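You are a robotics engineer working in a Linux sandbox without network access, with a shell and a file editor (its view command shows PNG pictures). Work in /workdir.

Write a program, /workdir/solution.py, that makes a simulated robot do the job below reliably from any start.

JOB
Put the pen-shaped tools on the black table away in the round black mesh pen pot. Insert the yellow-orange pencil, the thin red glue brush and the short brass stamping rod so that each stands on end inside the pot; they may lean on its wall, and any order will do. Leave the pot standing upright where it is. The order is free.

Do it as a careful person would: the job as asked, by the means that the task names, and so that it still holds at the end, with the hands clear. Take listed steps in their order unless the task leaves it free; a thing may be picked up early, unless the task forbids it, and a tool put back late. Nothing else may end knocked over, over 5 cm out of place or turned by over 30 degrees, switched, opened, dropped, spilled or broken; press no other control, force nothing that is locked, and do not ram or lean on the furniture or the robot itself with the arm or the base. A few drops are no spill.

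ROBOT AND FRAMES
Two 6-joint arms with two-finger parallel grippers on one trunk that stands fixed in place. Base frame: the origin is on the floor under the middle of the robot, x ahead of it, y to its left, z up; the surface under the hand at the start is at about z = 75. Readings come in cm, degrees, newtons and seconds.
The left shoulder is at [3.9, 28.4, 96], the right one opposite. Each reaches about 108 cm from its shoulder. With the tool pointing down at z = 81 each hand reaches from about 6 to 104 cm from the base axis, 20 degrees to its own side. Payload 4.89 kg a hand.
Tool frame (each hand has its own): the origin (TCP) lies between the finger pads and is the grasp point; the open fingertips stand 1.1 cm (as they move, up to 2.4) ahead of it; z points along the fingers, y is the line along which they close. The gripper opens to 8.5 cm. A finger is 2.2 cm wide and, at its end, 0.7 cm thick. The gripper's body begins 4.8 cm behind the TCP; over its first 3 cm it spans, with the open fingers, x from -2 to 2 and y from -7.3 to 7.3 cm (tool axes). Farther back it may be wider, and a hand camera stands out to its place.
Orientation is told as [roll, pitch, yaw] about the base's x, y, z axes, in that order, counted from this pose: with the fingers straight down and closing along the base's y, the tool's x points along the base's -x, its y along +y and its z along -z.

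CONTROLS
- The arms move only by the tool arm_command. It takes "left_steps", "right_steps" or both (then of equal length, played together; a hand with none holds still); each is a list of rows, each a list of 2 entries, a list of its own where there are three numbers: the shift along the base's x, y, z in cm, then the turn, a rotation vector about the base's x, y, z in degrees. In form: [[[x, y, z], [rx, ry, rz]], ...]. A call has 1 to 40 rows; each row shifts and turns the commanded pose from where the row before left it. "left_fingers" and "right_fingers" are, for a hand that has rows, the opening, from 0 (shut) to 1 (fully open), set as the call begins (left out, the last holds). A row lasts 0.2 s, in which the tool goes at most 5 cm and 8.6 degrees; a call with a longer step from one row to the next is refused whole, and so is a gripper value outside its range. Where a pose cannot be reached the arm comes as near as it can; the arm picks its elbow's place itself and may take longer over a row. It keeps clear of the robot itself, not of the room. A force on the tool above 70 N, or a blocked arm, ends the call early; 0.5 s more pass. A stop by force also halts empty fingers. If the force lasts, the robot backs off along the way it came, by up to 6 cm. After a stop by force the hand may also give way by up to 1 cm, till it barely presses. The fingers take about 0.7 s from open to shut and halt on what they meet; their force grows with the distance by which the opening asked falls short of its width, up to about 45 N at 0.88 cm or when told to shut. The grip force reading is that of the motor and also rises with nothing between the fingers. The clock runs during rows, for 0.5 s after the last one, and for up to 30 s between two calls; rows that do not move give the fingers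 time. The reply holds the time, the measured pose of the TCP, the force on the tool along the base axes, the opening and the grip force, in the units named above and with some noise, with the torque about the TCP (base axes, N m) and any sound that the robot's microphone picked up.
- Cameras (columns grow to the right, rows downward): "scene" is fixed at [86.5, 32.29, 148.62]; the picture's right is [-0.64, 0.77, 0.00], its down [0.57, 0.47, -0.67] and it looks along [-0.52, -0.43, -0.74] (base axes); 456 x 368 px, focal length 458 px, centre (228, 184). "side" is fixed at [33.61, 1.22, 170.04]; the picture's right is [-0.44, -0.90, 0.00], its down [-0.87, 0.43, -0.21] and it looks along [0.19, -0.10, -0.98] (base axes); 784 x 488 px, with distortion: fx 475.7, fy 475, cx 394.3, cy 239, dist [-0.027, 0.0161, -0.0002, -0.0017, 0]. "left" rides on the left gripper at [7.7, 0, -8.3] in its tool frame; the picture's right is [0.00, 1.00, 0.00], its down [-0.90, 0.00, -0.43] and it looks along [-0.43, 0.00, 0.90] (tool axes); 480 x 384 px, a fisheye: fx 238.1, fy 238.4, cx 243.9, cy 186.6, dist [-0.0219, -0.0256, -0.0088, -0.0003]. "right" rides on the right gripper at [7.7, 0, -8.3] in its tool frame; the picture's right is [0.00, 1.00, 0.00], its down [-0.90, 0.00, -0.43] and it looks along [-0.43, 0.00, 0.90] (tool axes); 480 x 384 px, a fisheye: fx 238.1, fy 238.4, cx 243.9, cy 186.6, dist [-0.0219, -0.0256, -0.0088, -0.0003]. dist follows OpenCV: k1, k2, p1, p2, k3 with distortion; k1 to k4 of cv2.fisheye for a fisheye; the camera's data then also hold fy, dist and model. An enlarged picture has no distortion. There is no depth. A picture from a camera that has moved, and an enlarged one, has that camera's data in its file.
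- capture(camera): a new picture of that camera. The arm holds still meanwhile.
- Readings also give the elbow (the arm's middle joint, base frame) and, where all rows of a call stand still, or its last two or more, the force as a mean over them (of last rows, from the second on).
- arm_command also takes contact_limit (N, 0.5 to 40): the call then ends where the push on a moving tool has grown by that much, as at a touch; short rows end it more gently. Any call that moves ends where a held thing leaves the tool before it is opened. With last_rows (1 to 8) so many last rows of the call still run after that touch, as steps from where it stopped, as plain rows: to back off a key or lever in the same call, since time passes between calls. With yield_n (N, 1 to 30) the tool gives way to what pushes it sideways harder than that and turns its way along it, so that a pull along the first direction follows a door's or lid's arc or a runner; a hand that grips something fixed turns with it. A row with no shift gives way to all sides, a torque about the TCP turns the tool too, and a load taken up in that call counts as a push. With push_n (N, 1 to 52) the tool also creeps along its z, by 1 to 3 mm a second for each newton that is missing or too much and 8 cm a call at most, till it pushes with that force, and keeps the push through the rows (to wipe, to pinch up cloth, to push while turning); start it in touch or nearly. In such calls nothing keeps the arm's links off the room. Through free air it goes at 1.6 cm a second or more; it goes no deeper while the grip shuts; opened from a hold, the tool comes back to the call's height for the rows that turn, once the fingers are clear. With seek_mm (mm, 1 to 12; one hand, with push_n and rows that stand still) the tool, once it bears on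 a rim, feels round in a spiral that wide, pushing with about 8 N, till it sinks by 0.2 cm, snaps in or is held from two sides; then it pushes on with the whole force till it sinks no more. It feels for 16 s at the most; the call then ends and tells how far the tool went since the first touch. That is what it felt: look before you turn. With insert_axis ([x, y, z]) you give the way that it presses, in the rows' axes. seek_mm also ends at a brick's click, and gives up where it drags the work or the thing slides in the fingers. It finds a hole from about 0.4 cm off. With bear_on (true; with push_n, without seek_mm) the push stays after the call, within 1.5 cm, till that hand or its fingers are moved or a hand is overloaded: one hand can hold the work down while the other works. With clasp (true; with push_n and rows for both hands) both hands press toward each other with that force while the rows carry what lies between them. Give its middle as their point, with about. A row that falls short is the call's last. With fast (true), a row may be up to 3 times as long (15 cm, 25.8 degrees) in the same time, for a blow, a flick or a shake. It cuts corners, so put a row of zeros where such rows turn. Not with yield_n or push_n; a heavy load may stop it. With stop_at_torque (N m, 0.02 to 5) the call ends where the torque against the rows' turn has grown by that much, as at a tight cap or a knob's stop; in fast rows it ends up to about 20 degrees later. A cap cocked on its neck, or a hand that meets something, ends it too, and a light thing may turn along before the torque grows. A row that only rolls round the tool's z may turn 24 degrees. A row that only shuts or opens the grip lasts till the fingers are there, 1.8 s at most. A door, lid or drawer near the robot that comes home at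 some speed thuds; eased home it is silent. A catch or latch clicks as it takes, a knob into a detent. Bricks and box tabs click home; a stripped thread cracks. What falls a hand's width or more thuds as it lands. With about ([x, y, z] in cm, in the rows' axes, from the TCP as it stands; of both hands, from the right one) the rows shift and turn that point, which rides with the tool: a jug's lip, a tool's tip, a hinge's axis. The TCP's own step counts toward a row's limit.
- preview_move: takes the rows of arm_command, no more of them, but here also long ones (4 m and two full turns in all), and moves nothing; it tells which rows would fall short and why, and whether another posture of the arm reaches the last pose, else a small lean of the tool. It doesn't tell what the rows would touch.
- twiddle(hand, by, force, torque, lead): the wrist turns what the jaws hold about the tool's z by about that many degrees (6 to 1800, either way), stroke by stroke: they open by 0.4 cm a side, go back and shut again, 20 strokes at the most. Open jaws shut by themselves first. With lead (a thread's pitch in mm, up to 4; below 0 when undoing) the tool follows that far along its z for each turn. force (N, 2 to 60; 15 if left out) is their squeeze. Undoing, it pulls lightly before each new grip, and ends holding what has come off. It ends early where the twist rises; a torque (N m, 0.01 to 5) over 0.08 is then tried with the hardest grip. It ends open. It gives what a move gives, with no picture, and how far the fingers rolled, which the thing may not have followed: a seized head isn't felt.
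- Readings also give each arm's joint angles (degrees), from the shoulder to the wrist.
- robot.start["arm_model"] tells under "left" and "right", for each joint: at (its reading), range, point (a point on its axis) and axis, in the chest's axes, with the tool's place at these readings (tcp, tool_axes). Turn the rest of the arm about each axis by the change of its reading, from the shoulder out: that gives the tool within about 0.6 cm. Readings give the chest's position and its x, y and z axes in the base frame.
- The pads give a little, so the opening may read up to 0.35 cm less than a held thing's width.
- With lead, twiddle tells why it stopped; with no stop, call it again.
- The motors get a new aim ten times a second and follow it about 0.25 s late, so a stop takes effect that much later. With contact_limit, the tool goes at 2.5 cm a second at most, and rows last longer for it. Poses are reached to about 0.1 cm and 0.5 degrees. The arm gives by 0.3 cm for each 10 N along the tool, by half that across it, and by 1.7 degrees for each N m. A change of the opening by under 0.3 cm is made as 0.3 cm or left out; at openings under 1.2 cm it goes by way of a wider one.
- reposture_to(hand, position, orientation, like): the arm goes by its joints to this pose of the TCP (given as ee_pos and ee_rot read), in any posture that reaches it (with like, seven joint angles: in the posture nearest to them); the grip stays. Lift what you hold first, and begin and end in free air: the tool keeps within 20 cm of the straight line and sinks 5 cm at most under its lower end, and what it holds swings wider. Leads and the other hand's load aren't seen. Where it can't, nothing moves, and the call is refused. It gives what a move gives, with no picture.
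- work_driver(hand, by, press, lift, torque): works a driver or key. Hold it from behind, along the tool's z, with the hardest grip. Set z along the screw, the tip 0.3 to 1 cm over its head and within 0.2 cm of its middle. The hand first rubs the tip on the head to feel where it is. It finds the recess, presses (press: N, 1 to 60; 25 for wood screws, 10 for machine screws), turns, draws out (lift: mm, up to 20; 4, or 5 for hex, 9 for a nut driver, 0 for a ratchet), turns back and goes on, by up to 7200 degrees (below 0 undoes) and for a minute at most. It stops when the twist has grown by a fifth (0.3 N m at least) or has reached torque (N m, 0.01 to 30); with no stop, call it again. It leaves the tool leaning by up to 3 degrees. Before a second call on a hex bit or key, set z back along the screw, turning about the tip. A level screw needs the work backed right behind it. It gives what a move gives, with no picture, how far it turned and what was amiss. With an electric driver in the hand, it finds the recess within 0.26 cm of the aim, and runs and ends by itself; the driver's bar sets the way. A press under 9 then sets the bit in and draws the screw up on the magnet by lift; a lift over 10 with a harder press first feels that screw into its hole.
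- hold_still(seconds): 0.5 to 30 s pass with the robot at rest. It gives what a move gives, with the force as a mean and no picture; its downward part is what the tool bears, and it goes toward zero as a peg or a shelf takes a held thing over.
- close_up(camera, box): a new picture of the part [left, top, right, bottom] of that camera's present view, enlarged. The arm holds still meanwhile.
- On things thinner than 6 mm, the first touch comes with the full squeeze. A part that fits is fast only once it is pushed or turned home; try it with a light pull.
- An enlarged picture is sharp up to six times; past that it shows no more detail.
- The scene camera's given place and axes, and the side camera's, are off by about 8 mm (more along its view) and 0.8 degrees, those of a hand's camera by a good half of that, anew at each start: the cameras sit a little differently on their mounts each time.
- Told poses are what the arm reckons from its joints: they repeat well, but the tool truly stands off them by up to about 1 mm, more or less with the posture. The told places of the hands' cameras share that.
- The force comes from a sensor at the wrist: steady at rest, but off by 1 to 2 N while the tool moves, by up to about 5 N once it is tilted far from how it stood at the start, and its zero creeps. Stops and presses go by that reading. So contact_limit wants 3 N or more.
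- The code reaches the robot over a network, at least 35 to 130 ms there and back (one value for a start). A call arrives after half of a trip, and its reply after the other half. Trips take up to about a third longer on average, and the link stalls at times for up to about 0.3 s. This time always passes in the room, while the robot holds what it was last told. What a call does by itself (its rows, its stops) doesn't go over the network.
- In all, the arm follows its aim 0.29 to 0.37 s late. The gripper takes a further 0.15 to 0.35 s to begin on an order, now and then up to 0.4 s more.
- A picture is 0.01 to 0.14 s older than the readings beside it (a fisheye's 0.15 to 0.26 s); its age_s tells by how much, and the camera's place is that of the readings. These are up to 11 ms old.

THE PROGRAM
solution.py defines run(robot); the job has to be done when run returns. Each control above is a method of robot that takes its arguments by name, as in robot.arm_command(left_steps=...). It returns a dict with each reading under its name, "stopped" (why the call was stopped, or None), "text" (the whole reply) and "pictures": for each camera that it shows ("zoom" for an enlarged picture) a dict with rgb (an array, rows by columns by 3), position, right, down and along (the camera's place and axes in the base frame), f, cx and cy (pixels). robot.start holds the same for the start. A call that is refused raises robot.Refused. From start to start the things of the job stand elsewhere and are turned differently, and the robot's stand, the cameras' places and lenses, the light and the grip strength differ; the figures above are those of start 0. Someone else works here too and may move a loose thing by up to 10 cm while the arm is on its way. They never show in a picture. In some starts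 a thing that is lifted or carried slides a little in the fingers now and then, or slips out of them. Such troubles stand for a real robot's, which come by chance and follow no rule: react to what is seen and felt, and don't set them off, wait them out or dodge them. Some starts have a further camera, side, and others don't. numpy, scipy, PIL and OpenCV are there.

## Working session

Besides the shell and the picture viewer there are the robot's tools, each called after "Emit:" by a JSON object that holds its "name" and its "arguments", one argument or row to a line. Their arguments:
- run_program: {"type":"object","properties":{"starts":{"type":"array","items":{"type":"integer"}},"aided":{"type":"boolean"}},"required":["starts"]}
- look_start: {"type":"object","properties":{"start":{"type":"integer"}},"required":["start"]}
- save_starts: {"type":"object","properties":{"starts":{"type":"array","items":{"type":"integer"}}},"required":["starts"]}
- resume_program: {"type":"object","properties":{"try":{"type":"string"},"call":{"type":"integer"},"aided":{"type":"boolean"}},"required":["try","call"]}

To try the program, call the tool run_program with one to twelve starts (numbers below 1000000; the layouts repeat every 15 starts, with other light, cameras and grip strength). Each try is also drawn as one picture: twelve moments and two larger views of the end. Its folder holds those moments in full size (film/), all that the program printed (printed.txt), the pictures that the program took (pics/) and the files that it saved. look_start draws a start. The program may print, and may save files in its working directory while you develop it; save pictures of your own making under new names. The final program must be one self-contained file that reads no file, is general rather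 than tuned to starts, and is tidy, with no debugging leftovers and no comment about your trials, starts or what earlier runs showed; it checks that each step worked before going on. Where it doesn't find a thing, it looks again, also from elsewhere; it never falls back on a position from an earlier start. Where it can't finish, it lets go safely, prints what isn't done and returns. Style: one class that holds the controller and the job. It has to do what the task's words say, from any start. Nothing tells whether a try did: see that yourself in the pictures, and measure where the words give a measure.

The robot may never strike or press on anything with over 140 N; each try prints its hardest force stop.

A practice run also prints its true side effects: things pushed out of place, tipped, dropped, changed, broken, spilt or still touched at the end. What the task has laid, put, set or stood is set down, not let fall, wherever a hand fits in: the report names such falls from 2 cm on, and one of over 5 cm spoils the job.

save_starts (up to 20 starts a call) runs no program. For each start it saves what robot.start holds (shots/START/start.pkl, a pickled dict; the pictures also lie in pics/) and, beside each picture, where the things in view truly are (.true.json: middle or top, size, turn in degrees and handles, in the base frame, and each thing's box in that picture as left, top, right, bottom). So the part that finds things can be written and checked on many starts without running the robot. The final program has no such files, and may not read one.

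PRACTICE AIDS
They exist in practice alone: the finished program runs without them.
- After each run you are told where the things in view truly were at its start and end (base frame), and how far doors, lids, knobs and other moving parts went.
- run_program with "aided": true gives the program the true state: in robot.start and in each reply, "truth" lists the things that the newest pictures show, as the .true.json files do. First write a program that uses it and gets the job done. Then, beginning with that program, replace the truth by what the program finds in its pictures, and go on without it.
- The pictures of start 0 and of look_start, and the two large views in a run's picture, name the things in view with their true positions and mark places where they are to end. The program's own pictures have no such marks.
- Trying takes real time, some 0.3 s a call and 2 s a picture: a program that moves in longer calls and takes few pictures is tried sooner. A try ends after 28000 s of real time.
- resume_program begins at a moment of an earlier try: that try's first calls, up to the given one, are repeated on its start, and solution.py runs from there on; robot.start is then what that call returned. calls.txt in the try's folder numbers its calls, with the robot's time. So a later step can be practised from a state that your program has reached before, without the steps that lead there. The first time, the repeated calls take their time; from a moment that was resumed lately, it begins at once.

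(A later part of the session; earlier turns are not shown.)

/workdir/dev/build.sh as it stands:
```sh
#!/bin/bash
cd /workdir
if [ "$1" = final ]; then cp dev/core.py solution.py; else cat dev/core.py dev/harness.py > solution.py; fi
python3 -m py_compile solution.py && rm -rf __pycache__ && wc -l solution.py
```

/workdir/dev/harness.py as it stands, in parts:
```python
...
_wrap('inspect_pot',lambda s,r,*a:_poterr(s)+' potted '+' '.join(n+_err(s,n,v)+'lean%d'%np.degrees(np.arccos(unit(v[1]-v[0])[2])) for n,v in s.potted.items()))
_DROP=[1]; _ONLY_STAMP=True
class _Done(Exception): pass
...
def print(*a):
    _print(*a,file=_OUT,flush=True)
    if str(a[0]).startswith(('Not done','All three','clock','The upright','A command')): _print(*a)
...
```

```bash
cd /workdir && sed -n 640,1000p dev/core.py
```

```text
    def move_pot(self, place):
        self.potted = {name: rod + np.r_[place - self.pot, 0.0] for name, rod in self.potted.items()}
        self.pot = place

    def watch_pot(self, scene):
        """Follow the pot if a picture of the scene camera shows it moved; the arm may hide it."""
        score, place = find_pot([scene], self.pot, 13.0, 0.2)
        if score > 0.55 and self.scene_error is None and norm(place - self.pot) < 3.5:
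            self.scene_error = place - self.pot
        elif score > 0.55 and self.scene_error is not None and norm(place - self.scene_error - self.pot) > 1.3:
            self.move_pot(place - self.scene_error)

    def knows(self, name):
        return name in self.loose or name in self.potted

    def in_pot(self, rod):
        return norm(rod[0, :2] - self.pot) < POT_OUTER

    def check_stand(self, name):
        """Count the short rod as loose again if it has slid across the pot while it is alone there."""
        foot, top = self.potted[name]
        slumped = unit(top - foot)[2] < np.cos(np.radians(SLUMP))
        if slumped and list(self.potted) == [SHORT] and self.restands < TRIES // 2:
            self.restands += 1
            self.loose[name] = self.potted.pop(name)

    def search(self, name, near):
        """Look for a tool near a place, at the pot, all over the table and through the fixed cameras."""
        places = [near, *sorted(STATIONS, key=lambda station: norm(station - near))]
        places.insert(0 if norm(near - self.pot) < 20.0 else 1, None)
        for place in places:
            if place is None:
                self.inspect_pot(name)
            else:
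                self.loose.update(self.sightings(*self.view(np.array([*place, TABLE]), 38.0), sought=name))
            if self.knows(name):
                return True
        self.travel(PARK[self.side])
        for camera in self.robot.start["pictures"]:
            if not self.knows(name):
                self.loose.update(self.sightings(self.look(camera), sought=name))
        return self.knows(name)

    # ---- planning

    def plan_insert(self, side, held, blocked=()):
        """The merit and the pose of the clearest way to stand the held rod on the pot's floor."""
        facing = bearing(self.pot - self.links[side]["base"][:2])
        turn, ahead, aside = grid(np.arange(-75, 76, 15.0), [-0.6, 0.0, 0.6, 1.1], [-1.6, -0.8, 0.0, 0.8, 1.6]).reshape(-1, 3).T
        yaw = facing + turn
        foot = np.r_[self.pot, POT_FLOOR] + ahead[:, None] * heading(yaw) + aside[:, None] * heading(yaw + 90)
        footward = held[0] - held[1]
        poses = pose_for(held[0], foot, yaw, 90 - LEAN - np.degrees(np.arctan2(footward[2], footward[0])))
        way_in = poses[:, None] + np.outer(np.linspace(0, HOVER, 10), RISE)
        clear = self.clearance(side, way_in, RELEASE_GAP, held, entering=True).min(-1)
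        merit = 2 * np.minimum(clear, 0.5) - 0.001 * np.abs(turn) - 0.2 * np.abs(aside) + 0.3 * (ahead - 1.1)
        for place in blocked:
            merit -= 2.0 * ramp(norm(foot[:, :2] - place[:2]), 2.0, 0.0)
        return merit.max(), self.unwind(side, poses[merit.argmax()])

    def plan_pick(self, name):
        """The arm, pose, finger gap and held rod with which a tool is best pinched and put away."""
        tool, lying, options = TOOLS[name], lies(self.loose[name]), []
        ways = ((1, 0), (-1, 0)) if lying else ((1, 0), (1, 14), (1, -14))
        for side, (way, skew), tilt, hold, gap in product(PARK, ways, TILTS, tool["holds"], PICK_GAPS):
            foot, top = self.loose[name][::way]
            run = unit(top - foot)
            point, held = pinched(name, tilt, hold)
            pitch = np.degrees(np.arcsin(run[2])) - tilt
            pose = self.unwind(side, pose_for(point, foot + hold * run, bearing(run) + skew, pitch))
            standoff = pose + 9.0 * RISE if lying else backed(pose, 7.0)
            clear = self.clearance(side, np.linspace(pose, standoff, 4), gap, entering=True, target=name).min()
            merit = min(clear, 1.5) + 3 * min(clear - 0.3, 0.0) - 0.015 * abs(skew)
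            merit -= 0.1 * (TILTS.index(tilt) + tool["holds"].index(hold) + 3 * PICK_GAPS.index(gap))
            merit -= tool["upside_down"] * (way < 0) + 0.005 * norm(pose[:2] - self.links[side]["base"][:2])
            merit -= 0.002 * abs(pose[3] - bearing(self.pot - self.links[side]["base"][:2]))
            merit -= 0.5 * ramp(pose[0], self.front + 2.0, self.front)
            merit += 0.3 * (side == self.side and self.over(pose))
            options.append((merit, side, pose, gap, held, (side, tilt, hold)))
        best, inserts = None, {}
        for merit, side, pose, gap, held, key in sorted(options, key=lambda o: -o[0]):
            if best is not None and merit + 1.0 <= best[0]:
                break
            if key not in inserts:
                inserts[key] = min(self.plan_insert(side, held)[0], 1.0)
            if best is None or merit + inserts[key] > best[0]:
                best = merit + inserts[key], side, pose, gap, held
        return best[1:]

    def over(self, pose):
        off = self.pose() - pose
        return norm(off[:2]) < 1.2 and norm(wrap(off[3:])) < 5.0 and off[2] < 10.0

    def fall_risk(self, poses):
        """How likely the held rod, slipping out at each pose, ends off the table or among other things."""
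        middle = to_base(poses, self.held).mean(-2)
        spread = 5.0 + 0.6 * (middle[:, 2] - TABLE)
        to_edge = np.minimum(middle[:, 0] - self.front, middle[:, 1] - self.right)
        dangers = ((1.0, to_edge), (0.2, self.front + FREE_DEPTH - middle[:, 0]),
                   (0.2, norm(middle[:, :2] - self.pot) - POT_OUTER))
        return 0.02 * spread + sum(weight * np.exp(-(np.maximum(room, 0) / spread) ** 2) for weight, room in dangers)

    def plan_carry(self, goal):
        """A low way, off the table's edges, to beside the pot, and from there upright to the goal."""
        start = self.pose()
        lifted = at_least(start + 1.8 * RISE, TABLE + FINGER_TIP + CARRY)
        inward = unit(np.array(WORK_CENTRE) * [1, 0] + [0, 0.7 * start[1]] - start[:2])
        ways = list(self.open_ways(goal))
        for shift, way, far, low in product((0, 7), range(0, 360, 30), (10, 15), (False, True)):
            beside = np.r_[self.pot + far * heading(way)[:2], goal[2:]]
            points = [start, start + 1.8 * RISE, lifted + np.r_[shift * inward, 0, 0, 0]]
            ways.append(points + [np.r_[beside[:2], lifted[2], goal[3], start[4]]] * low + [beside, goal])

        def merit(way):
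            poses = along(way, 2.5)
            room = np.minimum(self.clearance(self.side, poses, 1.0, self.held), 2.0)
            sunk = np.maximum(TABLE + CARRY - to_base(poses, self.held)[3:, :, 2].min(-1), 0)
            return (3 * min(room.min(), 1.0) + 0.3 * (room - 2.0).sum() - 0.1 * sunk.sum()
                    - 0.2 * self.fall_risk(poses).sum())

        return max(ways, key=merit)[1:]

    # ---- the steps

    def approach_lying(self, name):
        """Bring the open fingers just over a tool, looking at it anew at each stop; gives the plan."""
        low = False
        for _ in range(8):
            side, pose, gap, held = self.plan_pick(name)
            if side != self.side or not self.over(pose):
                self.use(side)
                low, reached = False, self.travel(pose + 9.0 * RISE, gap)
            elif low:
                return pose, held
            else:
                low, reached = True, self.follow([pose + 2.2 * RISE], step=0.5, gap=gap, contact_limit=6)
            seen = self.sightings(self.look(), self.loose[name].mean(0)[:2], 22.0, 0.1, name) if reached else {}
            if name not in seen:
                return None
            self.loose.update(seen)
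        return None

    def approach_leaning(self, name):
        """Slide the open fingers around a tool that leans in or on the pot; gives the plan."""
        side, pose, gap, held = self.plan_pick(name)
        self.use(side)
        if self.travel(backed(pose, 7.0), gap) and self.follow([backed(pose, 1.0)], step=0.5, contact_limit=5):
            return pose, held
        return None

    def pinch(self, name, pose, held):
        """Feel for the table, shut the fingers and check that they hold this tool."""
        if self.follow([pose + 0.6 * RISE], step=0.5, contact_limit=6):
            self.follow([pose - 0.4 * RISE], step=0.15, contact_limit=4)
        lower = pose[2] - self.pose()[2]
        if lower > -0.45:
            self.send([STILL] * 2, gap=0.0)
            if TOOLS[name]["gaps"][0] < self.gap() < TOOLS[name]["gaps"][1]:
                self.held, self.taken_at = held + lower * axes(pose)[2], self.pose()
                self.handled.add(name)
                return True
            self.send([STILL] * 2, gap=self.gap() + 1.0)
        return False

    def touch_down(self, final):
        self.follow([final - 0.8 * RISE], step=0.12, contact_limit=3.5)

    def stand_up(self, final):
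        """Turn a rod that was pinched in the pot upright about its middle, and set it down again."""
        ends = np.array([self.pose(), final + 1.2 * RISE])
        middles, turns = np.linspace(*to_base(ends, self.held).mean(1), 13), np.linspace(*ends[:, 3:], 13)
        middles[1:-1, 2] += 0.4
        if self.follow(pose_for(self.held.mean(0), middles, *turns.T)[1:], step=1.0):
            self.touch_down(final)

    def insert(self):
        """Carry the held rod to the pot and lower it to the floor; False if it does not stand there."""
        final = self.plan_insert(self.side, self.held)[1]
        if self.in_pot(to_base(self.pose(), self.held)):
            self.stand_up(final)
            return self.holding()
        if not (self.follow(self.plan_carry(final + HOVER * RISE), step=2.5) and self.holding()):
            return False
        self.watch_pot(self.look("scene"))
        blocked = []
        for _ in range(4):
            final = self.plan_insert(self.side, self.held, blocked)[1]
            if not (self.travel(final + HOVER * RISE) and self.holding()):
                return False
            if self.follow([final + 1.5 * RISE], step=0.5, contact_limit=4):
                self.touch_down(final)
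            if not self.holding() or self.pose()[2] < final[2] + 1.8:
                return self.holding()
            blocked.append(to_base(final, self.held)[0])
            self.follow([final + HOVER * RISE], step=1.5)
        return False

    def release(self):
        """Open the fingers a little and draw them back off the rod."""
        self.send([STILL] * 3, gap=RELEASE_GAP)
        self.held = None
        back = backed(self.pose(), 6.0)
        self.follow([back, back + 5.0 * RISE], step=1.2)

    def put_back(self):
        """Lay the held rod down where it was taken."""
        if any(self.holding() and self.travel(self.taken_at + CARRY * RISE) for _ in range(3)):
            self.follow([self.taken_at], step=0.3, contact_limit=4)
        self.release()

    def put_away(self, name):
        """One try at a loose tool; gives the place at which to look for it if it is not in the pot then."""
        near = self.loose[name].mean(0)[:2]
        plan = self.approach_lying(name) if lies(self.loose[name]) else self.approach_leaning(name)
        del self.loose[name]
        if plan is None or not self.pinch(name, *plan):
            self.follow([at_least(self.pose(), RIM + 5.0)], step=2.0)
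            return near
        self.watch_pot(self.look("scene"))
        if self.insert():
            self.potted[name] = to_base(self.pose(), self.held)
            self.release()
        elif self.holding():
            self.put_back()
        else:
            near, self.held = to_base(self.pose(), self.held).mean(0)[:2], None
            self.follow([at_least(self.pose(), RIM + 4.0)], step=2.0, gap=RELEASE_GAP)
            return near
        if not self.inspect_pot():
            self.travel(PARK[self.side])
            self.locate_pot([self.look("scene")])
        return self.pot

    def work(self):
        if not self.locate_pot(self.survey()):
            return
        for name in list(TOOLS) * 2:
            near = np.array(WORK_CENTRE)
            for _ in range(TRIES):
                if self.pot is None or not (self.knows(name) or self.search(name, near)):
                    break
                if name in self.potted:
                    self.check_stand(name)
                if name in self.potted:
                    break
                near = self.put_away(name)

    def run(self):
        try:
            self.work()
        except self.robot.Refused as refusal:
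            print("A command was refused:", refusal)
            if self.held is not None and self.holding():
                self.put_back()
        self.travel(PARK[self.side])
        if self.pot is None:
            print("The upright pen pot was not found.")
        missing = [name for name in TOOLS if name not in self.potted]
        print("Not done, not seen standing in the pot: " + ", ".join(missing) if missing
              else "All three tools stand in the pot.")


def run(robot):
    PenPotJob(robot).run()
```

```bash
cd /workdir && sed -i 's/_DROP=\[1\]; _ONLY_STAMP=True/_DROP=[0]; _ONLY_STAMP=False/' dev/harness.py && dev/build.sh && cat dev/e.sh dev/d.sh
```

```text
1002 solution.py
#!/bin/bash
grep -v "find_lying\|find_pot\|sightings\|plan_carry\|watch_pot\|put_away\|camera_shift\|search(" /workdir/runs/$1/detail.txt | sed -e 's/the force on the tool changed by as much as/TOUCH/; s/the held thing left the tool.*gap/DROP gap/; s/\[[0-9.]*s #/[#/; s/plan_pick -> //; s/send -> *STOP rows [0-9]* {[^}]*} | stopped in//; s/brass rod/stamp/g; s/find_leaning/fit/' | cut -c1-${2:-160}
#!/bin/bash
grep -v "find_lying\|camera_shift\|put_away\|search(\|as much as" /workdir/runs/$1/detail.txt | grep -v "find_leaning .* 0\.[0-4]" | sed -e 's/\[[0-9.]*s #/[#/; s/plan_pick -> //; s/sightings ->/see/; s/the held thing left the tool.*gap/DROP gap/' | awk '!/^ *[0-9.]+ see +\[#/' | grep "${2:-.}" | cut -c1-${3:-190}
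```

Emit:
{"name": "run_program", "arguments": {
  "starts": [15,16,17,18,19,20,21,22],
  "aided": true
}}

```text
start 15: the program ran to its end; ended at 169 s after 74 calls; force stops 0; side effects: none; picture: runs/016_start15/film.png
truly, at the start (base frame, cm): brass flower stamp middle [54.2, 17.1, 75.5], turned -21.0 degrees; pen pot top [59.2, 7.2, 75.4], turned 10.0 degrees; glue brush middle [53.1, -29.9, 75.5], turned -40.0 degrees; pencil middle [62.7, -8.6, 75.4], turned -109.0 degrees; pen pot middle [59.2, 7.2, 79.9], turned 10.0 degrees; leather card holder middle [95.6, 21.7, 75.1], turned -69.0 degrees; clear ruler middle [95.0, 31.2, 75.2], turned 151.0 degrees; tape backing scrap middle [93.8, -0.1, 75.0], its own corners [[92.2, 0.0, 75.0], [92.3, -0.8, 75.0], [95.2, -0.3, 75.0], [95.0, 0.4, 75.0]], 100% lying open; four-prong pricking iron middle [102.1, 11.1, 75.2], turned -37.0 degrees; metal bowl middle [97.0, -26.8, 77.1], turned -90.0 degrees; lining cloth middle [95.2, 44.4, 75.6], its own corners [[79.0, 62.6, 75.0], [76.1, 47.0, 75.0], [102.2, 26.2, 75.1], [111.8, 46.5, 75.6]], 100% lying open
truly, at the end (base frame, cm): brass flower stamp middle [60.9, 8.5, 80.4], turned -136.0 degrees; pen pot top [59.2, 7.2, 75.4], turned 10.0 degrees; glue brush middle [59.6, 8.7, 82.5], turned 50.0 degrees; pencil middle [59.8, 4.1, 84.1], turned 102.0 degrees
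All three tools stand in the pot.
clock ['[60.9, 8.5, 80.4] LEAN 11', '[59.8, 4.1, 84.1] LEAN 8', '[59.6, 8.7, 82.5] LEAN 33'] 168.8 pictures 24

start 16: the program ran to its end; ended at 165 s after 74 calls; force stops 0; side effects: none; picture: runs/016_start16/film.png
truly, at the start (base frame, cm): brass flower stamp middle [55.8, 14.2, 75.5], turned -3.0 degrees; pen pot top [75.7, -20.2, 75.4], turned 151.0 degrees; glue brush middle [51.5, -35.7, 75.5], turned 134.0 degrees; pencil middle [84.9, -25.7, 75.4], turned 88.0 degrees; pen pot middle [75.7, -20.2, 79.9], turned 151.0 degrees
truly, at the end (base frame, cm): brass flower stamp middle [77.4, -22.0, 80.4], turned -44.0 degrees; pen pot top [75.8, -20.3, 75.4], turned 150.0 degrees; glue brush middle [76.2, -18.8, 82.5], turned 46.0 degrees; pencil middle [77.4, -19.4, 82.8], turned -142.0 degrees
All three tools stand in the pot.
clock ['[77.4, -22.0, 80.4] LEAN 11', '[77.4, -19.4, 82.8] LEAN 33', '[76.2, -18.8, 82.5] LEAN 33'] 164.5 pictures 24

start 17: the program ran to its end; ended at 168 s after 75 calls; force stops 0; side effects: none; picture: runs/016_start17/film.png
truly, at the start (base frame, cm): brass flower stamp middle [64.5, 26.6, 75.5], turned 10.0 degrees; pen pot top [59.9, 17.0, 75.4], turned -163.0 degrees; glue brush middle [57.3, -37.7, 75.5], turned -141.0 degrees; pencil middle [50.3, -4.2, 75.4], turned 81.0 degrees; pen pot middle [59.9, 17.0, 79.9], turned -163.0 degrees; clear ruler middle [90.0, 31.2, 75.2], turned 151.0 degrees; lining cloth middle [90.2, 44.4, 75.6], its own corners [[74.0, 62.6, 75.0], [71.1, 47.0, 75.0], [97.2, 26.2, 75.1], [106.8, 46.5, 75.6]], 100% lying open; double-sided tape roll middle [84.1, 55.6, 75.8], turned -90.0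 degrees; leather card holder middle [90.6, 21.7, 75.1], turned -69.0 degrees; metal bowl middle [92.0, -26.8, 77.1], turned -90.0 degrees; mallet middle [88.1, -9.6, 75.7], turned -177.0 degrees; four-prong pricking iron middle [97.1, 11.1, 75.2], turned -37.0 degrees
truly, at the end (base frame, cm): brass flower stamp middle [61.9, 15.9, 80.4], turned -26.0 degrees; pen pot top [59.9, 17.0, 75.4], turned -163.0 degrees; glue brush middle [58.9, 18.3, 82.7], turned 122.0 degrees; pencil middle [61.2, 18.4, 82.7], turned 83.0 degrees; pen pot middle [59.9, 17.0, 79.9], turned -163.0 degrees
All three tools stand in the pot.
clock ['[61.9, 15.9, 80.4] LEAN 11', '[61.2, 18.4, 82.7] LEAN 32', '[58.9, 18.3, 82.7] LEAN 31'] 167.6 pictures 24

start 18: the program ran to its end; ended at 181 s after 74 calls; force stops 0; side effects: none; picture: runs/016_start18/film.png
truly, at the start (base frame, cm): brass flower stamp middle [75.3, 6.0, 75.5], turned 156.0 degrees; pen pot top [78.7, -7.9, 75.4], turned 136.0 degrees; glue brush middle [65.9, -15.8, 75.5], turned 118.0 degrees; pencil middle [84.9, -28.9, 75.4], turned -58.0 degrees; pen pot middle [78.7, -7.9, 79.9], turned 136.0 degrees
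truly, at the end (base frame, cm): brass flower stamp middle [80.8, -7.0, 80.4], turned 26.0 degrees; pen pot top [78.7, -7.9, 75.4], turned 136.0 degrees; glue brush middle [79.2, -9.2, 82.5], turned -53.0 degrees; pencil middle [78.5, -6.3, 82.6], turned 106.0 degrees
All three tools stand in the pot.
clock ['[80.8, -7.0, 80.4] LEAN 11', '[78.5, -6.3, 82.6] LEAN 33', '[79.2, -9.2, 82.5] LEAN 33'] 181.1 pictures 24

start 19: the program ran to its end; ended at 161 s after 74 calls; force stops 0; side effects: none; picture: runs/016_start19/film.png
truly, at the start (base frame, cm): brass flower stamp middle [58.0, 20.9, 75.5], turned -173.0 degrees; pen pot top [57.4, -5.4, 75.4], turned 49.0 degrees; glue brush middle [47.1, -5.1, 75.5], turned -89.0 degrees; pencil middle [70.5, -0.6, 75.4], turned 56.0 degrees; pen pot middle [57.4, -5.4, 79.9], turned 49.0 degrees; clear ruler middle [90.0, 36.2, 75.2], turned 151.0 degrees; leather card holder middle [90.6, 26.7, 75.1], turned -69.0 degrees
truly, at the end (base frame, cm): brass flower stamp middle [59.1, -6.8, 80.4], turned 136.0 degrees; pen pot top [57.4, -5.4, 75.4], turned 49.0 degrees; glue brush middle [58.9, -5.7, 82.5], turned -35.0 degrees; pencil middle [57.6, -3.8, 82.6], turned 70.0 degrees; pen pot middle [57.4, -5.4, 79.9], turned 49.0 degrees
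All three tools stand in the pot.
clock ['[59.1, -6.8, 80.4] LEAN 11', '[57.6, -3.8, 82.6] LEAN 33', '[58.9, -5.7, 82.5] LEAN 32'] 160.5 pictures 24

start 20: the program ran to its end; ended at 167 s after 75 calls; force stops 0; side effects: none; picture: runs/016_start20/film.png
truly, at the start (base frame, cm): brass flower stamp middle [72.7, 34.5, 75.5], turned -132.0 degrees; pen pot top [75.8, 6.5, 75.4], turned 174.0 degrees; glue brush middle [84.2, -31.1, 75.5], turned -7.0 degrees; pencil middle [80.3, -8.2, 75.4], turned 26.0 degrees; pen pot middle [75.8, 6.5, 79.9], turned 174.0 degrees; metal bowl middle [102.0, -26.8, 77.1], turned -90.0 degrees; mallet middle [98.1, -9.6, 75.7], turned -177.0 degrees
truly, at the end (base frame, cm): brass flower stamp middle [77.7, 5.5, 80.4], turned 152.0 degrees; pen pot top [75.8, 6.5, 75.4], turned 175.0 degrees; glue brush middle [76.5, 7.9, 82.5], turned 45.0 degrees; pencil middle [77.7, 7.0, 82.9], turned -139.0 degrees
All three tools stand in the pot.
clock ['[77.7, 5.5, 80.4] LEAN 11', '[77.7, 7.0, 82.9] LEAN 33', '[76.5, 7.9, 82.5] LEAN 33'] 166.8 pictures 24

start 21: the program ran to its end; ended at 212 s after 102 calls; force stops 0; side effects: none; picture: runs/016_start21/film.png
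truly, at the start (base frame, cm): brass flower stamp middle [75.4, 23.4, 75.5], turned 39.0 degrees; pen pot top [68.0, -3.6, 75.4], turned 73.0 degrees; glue brush middle [53.7, -11.3, 75.5], turned 122.0 degrees; pencil middle [70.3, -27.1, 75.4], turned -157.0 degrees; pen pot middle [68.0, -3.6, 79.9], turned 73.0 degrees; metal bowl middle [92.0, -21.8, 77.1], turned -90.0 degrees; leather card holder middle [90.6, 26.8, 75.1], turned -69.0 degrees; tape backing scrap middle [88.8, 4.9, 75.0], its own corners [[87.2, 5.1, 75.0], [87.3, 4.2, 75.0], [90.2, 4.7, 75.0], [90.0, 5.4, 75.0]], 100% lying open; clear ruler middle [90.0, 36.2, 75.2], turned 151.0 degrees
truly, at the end (base frame, cm): brass flower stamp middle [69.8, -4.8, 80.4], turned -36.0 degrees; pen pot top [68.0, -3.6, 75.4], turned 73.0 degrees; glue brush middle [67.3, -2.2, 82.5], turned 90.0 degrees; pencil middle [69.5, -2.3, 82.9], turned -111.0 degrees
All three tools stand in the pot.
clock ['[69.8, -4.8, 80.4] LEAN 11', '[69.5, -2.3, 82.9] LEAN 31', '[67.3, -2.2, 82.5] LEAN 33'] 211.5 pictures 34

start 22: the program ran to its end; ended at 165 s after 74 calls; force stops 0; side effects: none; picture: runs/016_start22/film.png
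truly, at the start (base frame, cm): brass flower stamp middle [68.3, 26.2, 75.5], turned -55.0 degrees; pen pot top [86.9, 6.9, 75.4], turned -100.0 degrees; glue brush middle [68.4, -43.0, 75.5], turned -152.0 degrees; pencil middle [58.1, -19.9, 75.4], turned -160.0 degrees; pen pot middle [86.9, 6.9, 79.9], turned -100.0 degrees
truly, at the end (base frame, cm): brass flower stamp middle [88.9, 5.9, 80.4], turned -24.0 degrees; pen pot top [86.9, 6.9, 75.4], turned -100.0 degrees; glue brush middle [87.8, 8.0, 82.4], turned -139.0 degrees; pencil middle [88.5, 9.5, 84.1], turned -116.0 degrees
All three tools stand in the pot.
clock ['[88.9, 5.9, 80.4] LEAN 11', '[88.5, 9.5, 84.1] LEAN 10', '[87.8, 8.0, 82.4] LEAN 32'] 165.1 pictures 24
```

View /workdir/runs/016_start21/film.png

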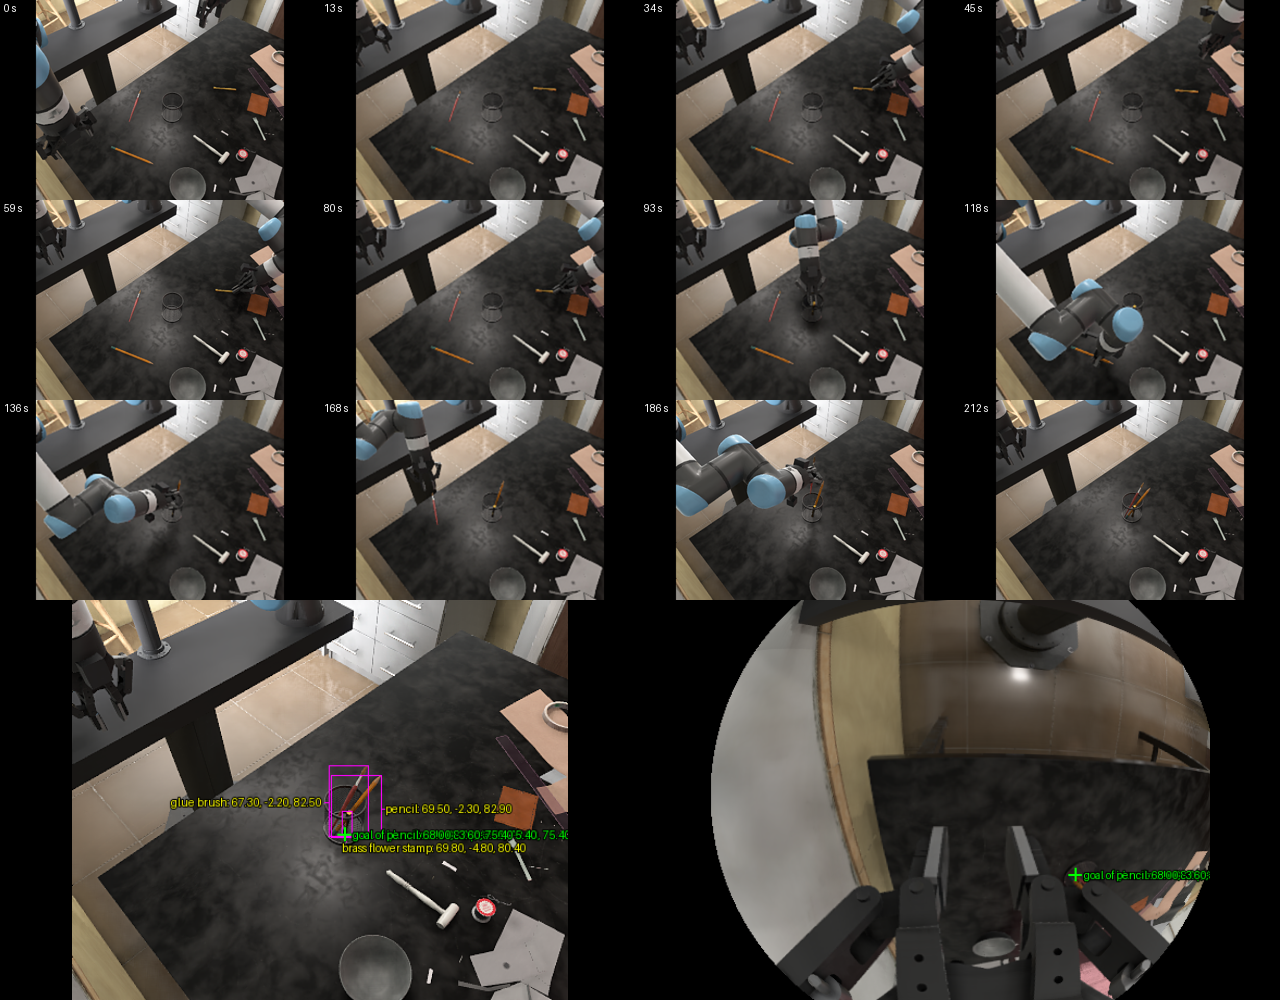

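```bash
cd /workdir && dev/e.sh 016_start21 170; grep -c "_DROP=\[0\]" solution.py
```

```text
  16.2 survey ->  front 42.0 right -45.0 shift {left:[-0.0,0.2,0.2],right:[-0.2,-0.6,0.4]} [#3]
  21.2 inspect_pot() -> True pot [-0.0,0.1] potted  [#5]
  21.2 locate_pot((pic,pic,pic,pic)) -> True  [#5]
  21.2  stamp left [78.5,26.7,77.6,40.4,-36.0] gap 3 hold 8.1 clear 2.7 ins 0.9 [#5]
  29.5  stamp left [78.8,26.2,77.6,39.8,-36.0] gap 3 hold 8.1 clear 2.7 ins 0.9 [#6]
  33.6  stamp left [78.7,26.1,77.6,39.5,-36.0] gap 3 hold 8.1 clear 2.7 ins 0.9 [#7]
  37.7  row 8 (left hand): TOUCH w gap 2.95 at [78.7,26.1,77.5,39.4,-35.9] [#7]
  39.4 pinch ->  True gap 0.97 F 37 dz 0.01 [#7]
  41.5  row 6 (left hand): DROP gap 0.00 at [78.4,21.9,84.6,26.2,-21.9] [#8]
  41.5 insert() -> False yaw 26 gap 0.00 foot [2.8,21.7,4.9] [#8]
  45.5  stamp left [80.2,25.3,77.6,38.9,-36.0] gap 3 hold 8.1 clear 2.7 ins 0.9 [#9]
  49.1  stamp left [80.3,25.7,77.6,39.4,-36.0] gap 3 hold 8.1 clear 2.7 ins 0.9 [#10]
  53.1  stamp left [80.2,25.7,77.6,39.2,-36.0] gap 3 hold 8.1 clear 2.7 ins 0.9 [#11]
  57.1  row 7 (left hand): TOUCH w gap 2.99 at [80.3,25.7,77.5,38.8,-36.2] [#11]
  58.8 pinch ->  True gap 0.97 F 37 dz 0.03 [#11]
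  60.6  row 4 (left hand): DROP gap 0.00 at [80.1,24.6,82.8,35.5,-32.0] [#12]
  60.6 insert() -> False yaw 35 gap 0.00 foot [4.7,22.9,4.7] [#12]
  65.4  stamp left [80.3,25.5,77.6,39.2,-36.0] gap 3 hold 8.1 clear 2.7 ins 0.9 [#13]
  69.4  stamp left [80.5,25.8,77.6,39.5,-36.0] gap 3 hold 8.1 clear 2.7 ins 0.9 [#14]
  73.5  stamp left [80.5,25.8,77.6,39.5,-36.0] gap 3 hold 8.1 clear 2.7 ins 0.9 [#15]
  77.7  row 8 (left hand): TOUCH w gap 2.99 at [80.5,25.8,77.6,39.9,-35.6] [#15]
  79.5 pinch ->  True gap 0.97 F 37 dz -0.00 [#15]
  96.4  row 15 (left hand): TOUCH  gap 0.97 at [68.4,-3.8,85.0,-36.2,45.1] [#17]
  96.4 insert() -> True yaw -36 gap 0.97 foot [1.0,-0.7,0.2] [#17]
        fit stamp 0.96 [[68.8,-4.4,75.4],[70.7,-5.7,85.1]] true [69.8, -4.8, 80.4] LEAN 11
 105.4 inspect_pot() -> True pot [-0.0,-0.3] potted stamp[-0.1,-0.2,-0.1]lean13 [#19]
 105.4  pencil right [72.6,-26.8,77.6,24.0,-22.0] gap 3 hold 10.6 clear 3.7 ins 0.9 [#19]
 113.4  pencil right [72.8,-26.0,77.6,22.9,-22.0] gap 3 hold 10.6 clear 3.7 ins 0.9 [#20]
 117.6  pencil right [72.8,-26.0,77.6,23.0,-22.0] gap 3 hold 10.6 clear 3.7 ins 0.9 [#21]
 121.6  row 6 (right hand): TOUCH  gap 3.02 at [72.8,-26.0,77.6,23.0,-22.0] [#21]
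 123.3 pinch ->  True gap 0.83 F 37 dz 0.11 [#21]
 139.5  row 13 (right hand): TOUCH gap 0.72 at [68.0,-3.2,87.4,92.0,59.1] [#23]
 139.5 insert() -> True yaw 92 gap 0.72 foot [-0.0,1.1,0.4] [#23]
        fit pencil 0.96 [[67.8,-3.0,75.4],[68.3,1.2,92.5]] true [68.1, -0.7, 84.0] LEAN 14
 149.7 inspect_pot() -> True pot [0.0,-0.1] potted pencil[-0.1,-0.2,-0.1]lean13 stamp[-0.0,-0.0,-0.1]lean13 [#25]
 149.7  brush right [51.5,-8.2,77.6,123.7,-22.0] gap 3 hold 11.6 clear 3.7 ins 0.3 [#25]
 157.3  brush right [51.6,-8.1,77.6,122.6,-22.0] gap 3 hold 11.6 clear 3.7 ins 0.3 [#26]
 163.4  brush right [45.4,-16.8,77.6,151.3,-22.0] gap 3 hold 11.6 clear 3.7 ins 0.3 [#27]
 168.0  brush right [45.4,-16.7,77.6,149.9,-22.0] gap 3 hold 11.6 clear 3.7 ins 0.3 [#28]
 173.3  brush right [45.3,-16.6,77.6,150.0,-22.0] gap 3 hold 11.6 clear 3.7 ins 0.3 [#29]
 178.2  row 6 (right hand): TOUCH  gap 2.99 at [45.3,-16.5,77.6,149.9,-22.1] [#29]
 179.8 pinch ->  True gap 0.79 F 37 dz 0.08 [#29]
 196.4  row 14 (right hand): TOUCH gap 0.79 at [66.4,-3.8,88.2,107.1,59.1] [#31]
 196.4 insert() -> True yaw 107 gap 0.79 foot [-1.7,0.1,0.2] [#31]
        fit pencil 0.97 [[67.7,-7.0,75.4],[71.0,1.9,90.2]] true [69.5, -2.3, 82.9] LEAN 31
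        fit brush 0.82 [[66.9,-6.6,75.4],[67.4,2.1,90.0]] true [67.3, -2.2, 82.5] LEAN 33
 207.4 inspect_pot() -> True pot [-0.0,-0.1] potted pencil[-0.1,-0.2,-0.1]lean32 brush[-0.2,-0.0,0.2]lean30 stamp[-0.1,-0.0,-0.1]lean13 [#33]
All three tools stand in the pot.
clock ['[69.8, -4.8, 80.4] LEAN 11', '[69.5, -2.3, 82.9] LEAN 31', '[67.3, -2.2, 82.5] LEAN 33'] 211.5 pictures 34
1
```

Emit:
{"name": "run_program", "arguments": {
  "starts": [23,24,25,26,27,28,29],
  "aided": true
}}

```text
start 23: the program ran to its end; ended at 168 s after 78 calls; force stops 0; side effects: none; picture: runs/017_start23/film.png
truly, at the start (base frame, cm): brass flower stamp middle [51.2, 21.7, 75.5], turned -109.0 degrees; pen pot top [70.2, -1.7, 75.4], turned -134.0 degrees; glue brush middle [69.4, -43.8, 75.5], turned -102.0 degrees; pencil middle [74.2, -29.2, 75.4], turned 179.0 degrees; pen pot middle [70.2, -1.7, 79.9], turned -134.0 degrees; leather card holder middle [90.6, 16.8, 75.1], turned -69.0 degrees
truly, at the end (base frame, cm): brass flower stamp middle [72.1, -3.0, 80.4], turned -35.0 degrees; pen pot top [70.2, -1.7, 75.4], turned -133.0 degrees; glue brush middle [70.6, -0.1, 82.5], turned -140.0 degrees; pencil middle [71.5, -0.5, 82.8], turned -132.0 degrees
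All three tools stand in the pot.
clock ['[72.1, -3.0, 80.4] LEAN 11', '[71.5, -0.5, 82.8] LEAN 33', '[70.6, -0.1, 82.5] LEAN 30'] 168.4 pictures 26

start 24: the program ran to its end; ended at 198 s after 98 calls; force stops 0; side effects: none; picture: runs/017_start24/film.png
truly, at the start (base frame, cm): brass flower stamp middle [52.9, 36.3, 75.5], turned 80.0 degrees; pen pot top [58.2, -11.2, 75.4], turned 131.0 degrees; glue brush middle [78.5, -37.2, 75.5], turned 70.0 degrees; pencil middle [66.2, -3.1, 75.4], turned 89.0 degrees; pen pot middle [58.2, -11.2, 79.9], turned 131.0 degrees
truly, at the end (base frame, cm): brass flower stamp middle [59.8, -12.7, 80.4], turned 134.0 degrees; pen pot top [58.2, -11.2, 75.4], turned 131.0 degrees; glue brush middle [59.3, -10.2, 82.5], turned 32.0 degrees; pencil middle [59.9, -11.2, 82.6], turned 24.0 degrees; pen pot middle [58.2, -11.2, 79.9], turned 131.0 degrees
All three tools stand in the pot.
clock ['[59.8, -12.7, 80.4] LEAN 11', '[59.9, -11.2, 82.6] LEAN 34', '[59.3, -10.2, 82.5] LEAN 33'] 197.9 pictures 32

start 25: the program ran to its end; ended at 183 s after 81 calls; force stops 0; side effects: none; picture: runs/017_start25/film.png
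truly, at the start (base frame, cm): brass flower stamp middle [69.5, 32.6, 75.5], turned -113.0 degrees; pen pot top [83.6, 19.8, 75.4], turned 13.0 degrees; glue brush middle [79.0, -31.2, 75.5], turned -44.0 degrees; pencil middle [80.6, 0.6, 75.4], turned -87.0 degrees; pen pot middle [83.6, 19.8, 79.9], turned 13.0 degrees; clear ruler middle [95.0, 36.2, 75.2], turned 151.0 degrees; lining cloth middle [95.2, 49.4, 75.6], its own corners [[79.0, 67.6, 75.0], [76.1, 52.0, 75.0], [102.2, 31.2, 75.1], [111.8, 51.5, 75.6]], 100% lying open; double-sided tape roll middle [89.1, 60.6, 75.8], turned -90.0 degrees; leather card holder middle [95.6, 26.7, 75.1], turned -69.0 degrees
truly, at the end (base frame, cm): brass flower stamp middle [85.6, 19.1, 80.4], turned 166.0 degrees; pen pot top [83.6, 19.8, 75.4], turned 13.0 degrees; glue brush middle [83.5, 22.5, 83.5], turned -124.0 degrees; pencil middle [84.2, 21.3, 82.6], turned 77.0 degrees
All three tools stand in the pot.
clock ['[85.6, 19.1, 80.4] LEAN 11', '[84.2, 21.3, 82.6] LEAN 34', '[83.5, 22.5, 83.5] LEAN 12'] 183.4 pictures 27

start 26: the program ran to its end; ended at 192 s after 88 calls; force stops 0; side effects: none; picture: runs/017_start26/film.png
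truly, at the start (base frame, cm): brass flower stamp middle [71.3, 6.3, 75.5], turned -53.0 degrees; pen pot top [85.1, -15.8, 75.4], turned -3.0 degrees; glue brush middle [58.7, -44.9, 75.5], turned -123.0 degrees; pencil middle [63.3, -6.4, 75.4], turned 98.0 degrees; pen pot middle [85.1, -15.8, 79.9], turned -3.0 degrees
truly, at the end (base frame, cm): brass flower stamp middle [87.3, -15.2, 80.4], turned -159.0 degrees; glue brush middle [86.6, -15.7, 82.3], turned 174.0 degrees; pencil middle [84.7, -18.9, 84.1], turned 73.0 degrees
All three tools stand in the pot.
clock ['[87.3, -15.2, 80.4] LEAN 11', '[84.7, -18.9, 84.1] LEAN 10', '[86.6, -15.7, 82.3] LEAN 32'] 192.2 pictures 29

start 27: the program ran to its end; ended at 168 s after 74 calls; force stops 0; side effects: none; picture: runs/017_start27/film.png
truly, at the start (base frame, cm): brass flower stamp middle [66.4, 29.1, 75.5], turned 103.0 degrees; pen pot top [79.2, 15.9, 75.4], turned 49.0 degrees; glue brush middle [58.3, -25.3, 75.5], turned -46.0 degrees; pencil middle [66.2, -7.8, 75.4], turned 81.0 degrees; pen pot middle [79.2, 15.9, 79.9], turned 49.0 degrees; metal bowl middle [92.0, -26.8, 77.1], turned -90.0 degrees; mallet middle [88.1, -9.6, 75.7], turned -177.0 degrees; tape backing scrap middle [88.8, -0.1, 75.0], its own corners [[87.2, 0.0, 75.0], [87.3, -0.8, 75.0], [90.2, -0.3, 75.0], [90.0, 0.4, 75.0]], 100% lying open; leather card holder middle [90.6, 21.7, 75.1], turned -69.0 degrees; tape backing scrap middle [98.6, -19.9, 75.0], its own corners [[97.7, -18.8, 75.0], [98.8, -21.1, 75.0], [99.3, -20.8, 75.0], [98.3, -18.7, 75.0]], 100% lying open; clear ruler middle [90.0, 31.2, 75.2], turned 151.0 degrees; thread reel middle [98.5, -4.3, 76.5], turned -115.0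 degrees
truly, at the end (base frame, cm): brass flower stamp middle [81.2, 15.0, 80.4], turned 161.0 degrees; pen pot top [79.2, 15.9, 75.4], turned 49.0 degrees; glue brush middle [79.0, 17.3, 82.5], turned 83.0 degrees; pencil middle [79.8, 17.4, 82.6], turned 82.0 degrees
All three tools stand in the pot.
clock ['[81.2, 15.0, 80.4] LEAN 11', '[79.8, 17.4, 82.6] LEAN 33', '[79.0, 17.3, 82.5] LEAN 34'] 168.1 pictures 24

start 28: the program ran to its end; ended at 190 s after 88 calls; force stops 0; side effects: none; picture: runs/017_start28/film.png
truly, at the start (base frame, cm): brass flower stamp middle [70.5, 19.1, 75.5], turned -109.0 degrees; pen pot top [65.3, -2.4, 75.4], turned -151.0 degrees; glue brush middle [48.4, 3.6, 75.5], turned 58.0 degrees; pencil middle [88.0, -35.4, 75.4], turned -26.0 degrees; pen pot middle [65.3, -2.4, 79.9], turned -151.0 degrees
truly, at the end (base frame, cm): brass flower stamp middle [67.4, -3.8, 80.4], turned -35.0 degrees; pen pot top [65.4, -2.4, 75.4], turned -150.0 degrees; glue brush middle [66.9, -5.0, 83.8], turned -37.0 degrees; pencil middle [66.4, -1.0, 82.8], turned -135.0 degrees
All three tools stand in the pot.
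clock ['[67.4, -3.8, 80.4] LEAN 11', '[66.4, -1.0, 82.8] LEAN 33', '[66.9, -5.0, 83.8] LEAN 8'] 190.4 pictures 30

start 29: the program ran to its end; ended at 211 s after 104 calls; force stops 0; side effects: none; picture: runs/017_start29/film.png
truly, at the start (base frame, cm): brass flower stamp middle [87.1, 14.7, 75.5], turned 97.0 degrees; pen pot top [68.2, 4.8, 75.4], turned 39.0 degrees; glue brush middle [76.0, -5.0, 75.5], turned -11.0 degrees; pencil middle [76.6, -22.2, 75.4], turned 37.0 degrees; pen pot middle [68.2, 4.8, 79.9], turned 39.0 degrees; leather card holder middle [95.6, 26.7, 75.1], turned -69.0 degrees
truly, at the end (base frame, cm): brass flower stamp middle [70.1, 3.8, 80.4], turned -31.0 degrees; pen pot top [68.2, 4.8, 75.4], turned 39.0 degrees; glue brush middle [67.6, 6.1, 82.5], turned 97.0 degrees; pencil middle [68.4, 6.3, 82.6], turned 92.0 degrees
All three tools stand in the pot.
clock ['[70.1, 3.8, 80.4] LEAN 11', '[68.4, 6.3, 82.6] LEAN 33', '[67.6, 6.1, 82.5] LEAN 33'] 210.8 pictures 35
```

```bash
cd /workdir && awk 'length>120{print FILENAME":"NR": "length": "$0}' dev/core.py; python3 -m pyflakes dev/core.py 2>&1 | head; python3 - <<'E'
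import ast,re
s=open('/workdir/dev/core.py').read(); t=ast.parse(s)
names=[]
for n in t.body:
    if isinstance(n,ast.Assign):
        for x in ast.walk(n.targets[0]):
            if isinstance(x,ast.Name): names.append(x.id)
    elif isinstance(n,ast.FunctionDef): names.append(n.name)
    elif isinstance(n,ast.ClassDef): names+= [m.name for m in n.body if isinstance(m,ast.FunctionDef)]
print([n for n in names if len(re.findall(r'\b'+n+r'\b',s))<2])
for f in ast.walk(t):
    if isinstance(f,ast.FunctionDef):
        used={x.id for x in ast.walk(f) if isinstance(x,ast.Name) and isinstance(x.ctx,ast.Load)}
        st={x.id for x in ast.walk(f) if isinstance(x,ast.Name) and isinstance(x.ctx,ast.Store)}|{a.arg for a in f.args.args}
        if st-used-{'_','self'}: print(f.name,st-used-{'_','self'})
E
ls runs/011_start12; grep -rl "leans" runs/*/*.txt | head
```

```text
dev/core.py:294: 122:             near = dots[(np.abs(off @ [-way[1], way[0]]) < 0.8) & (np.abs(off @ way) < min(norm(b - a) / 2 + growth, 10))]
dev/core.py:347: 129:         far, way, off = grid(np.arange(6.0, length + 1.5, 0.8), np.arange(0, 360, 4.0), np.arange(-36, 37, 9.0)).reshape(-1, 3).T
dev/core.py:445: 121:         return np.concatenate([to_base(pose, balls[:, :3]), np.stack(centres, -2)], -2), np.r_[balls[:, 3], radii], spare
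dev/core.py:463: 121:             free.append(np.hypot(np.maximum(outward, 0), np.maximum(over, 0)) + np.minimum(np.maximum(outward, over), 0))
dev/core.py:689: 128:         turn, ahead, aside = grid(np.arange(-75, 76, 15.0), [-0.6, 0.0, 0.6, 1.1], [-1.6, -0.8, 0.0, 0.8, 1.6]).reshape(-1, 3).T
python3.13: No module named pyflakes
['__init__']
calls.txt
detail.txt
film
film.png
log.pkl
pics
printed.txt
solution.py
```

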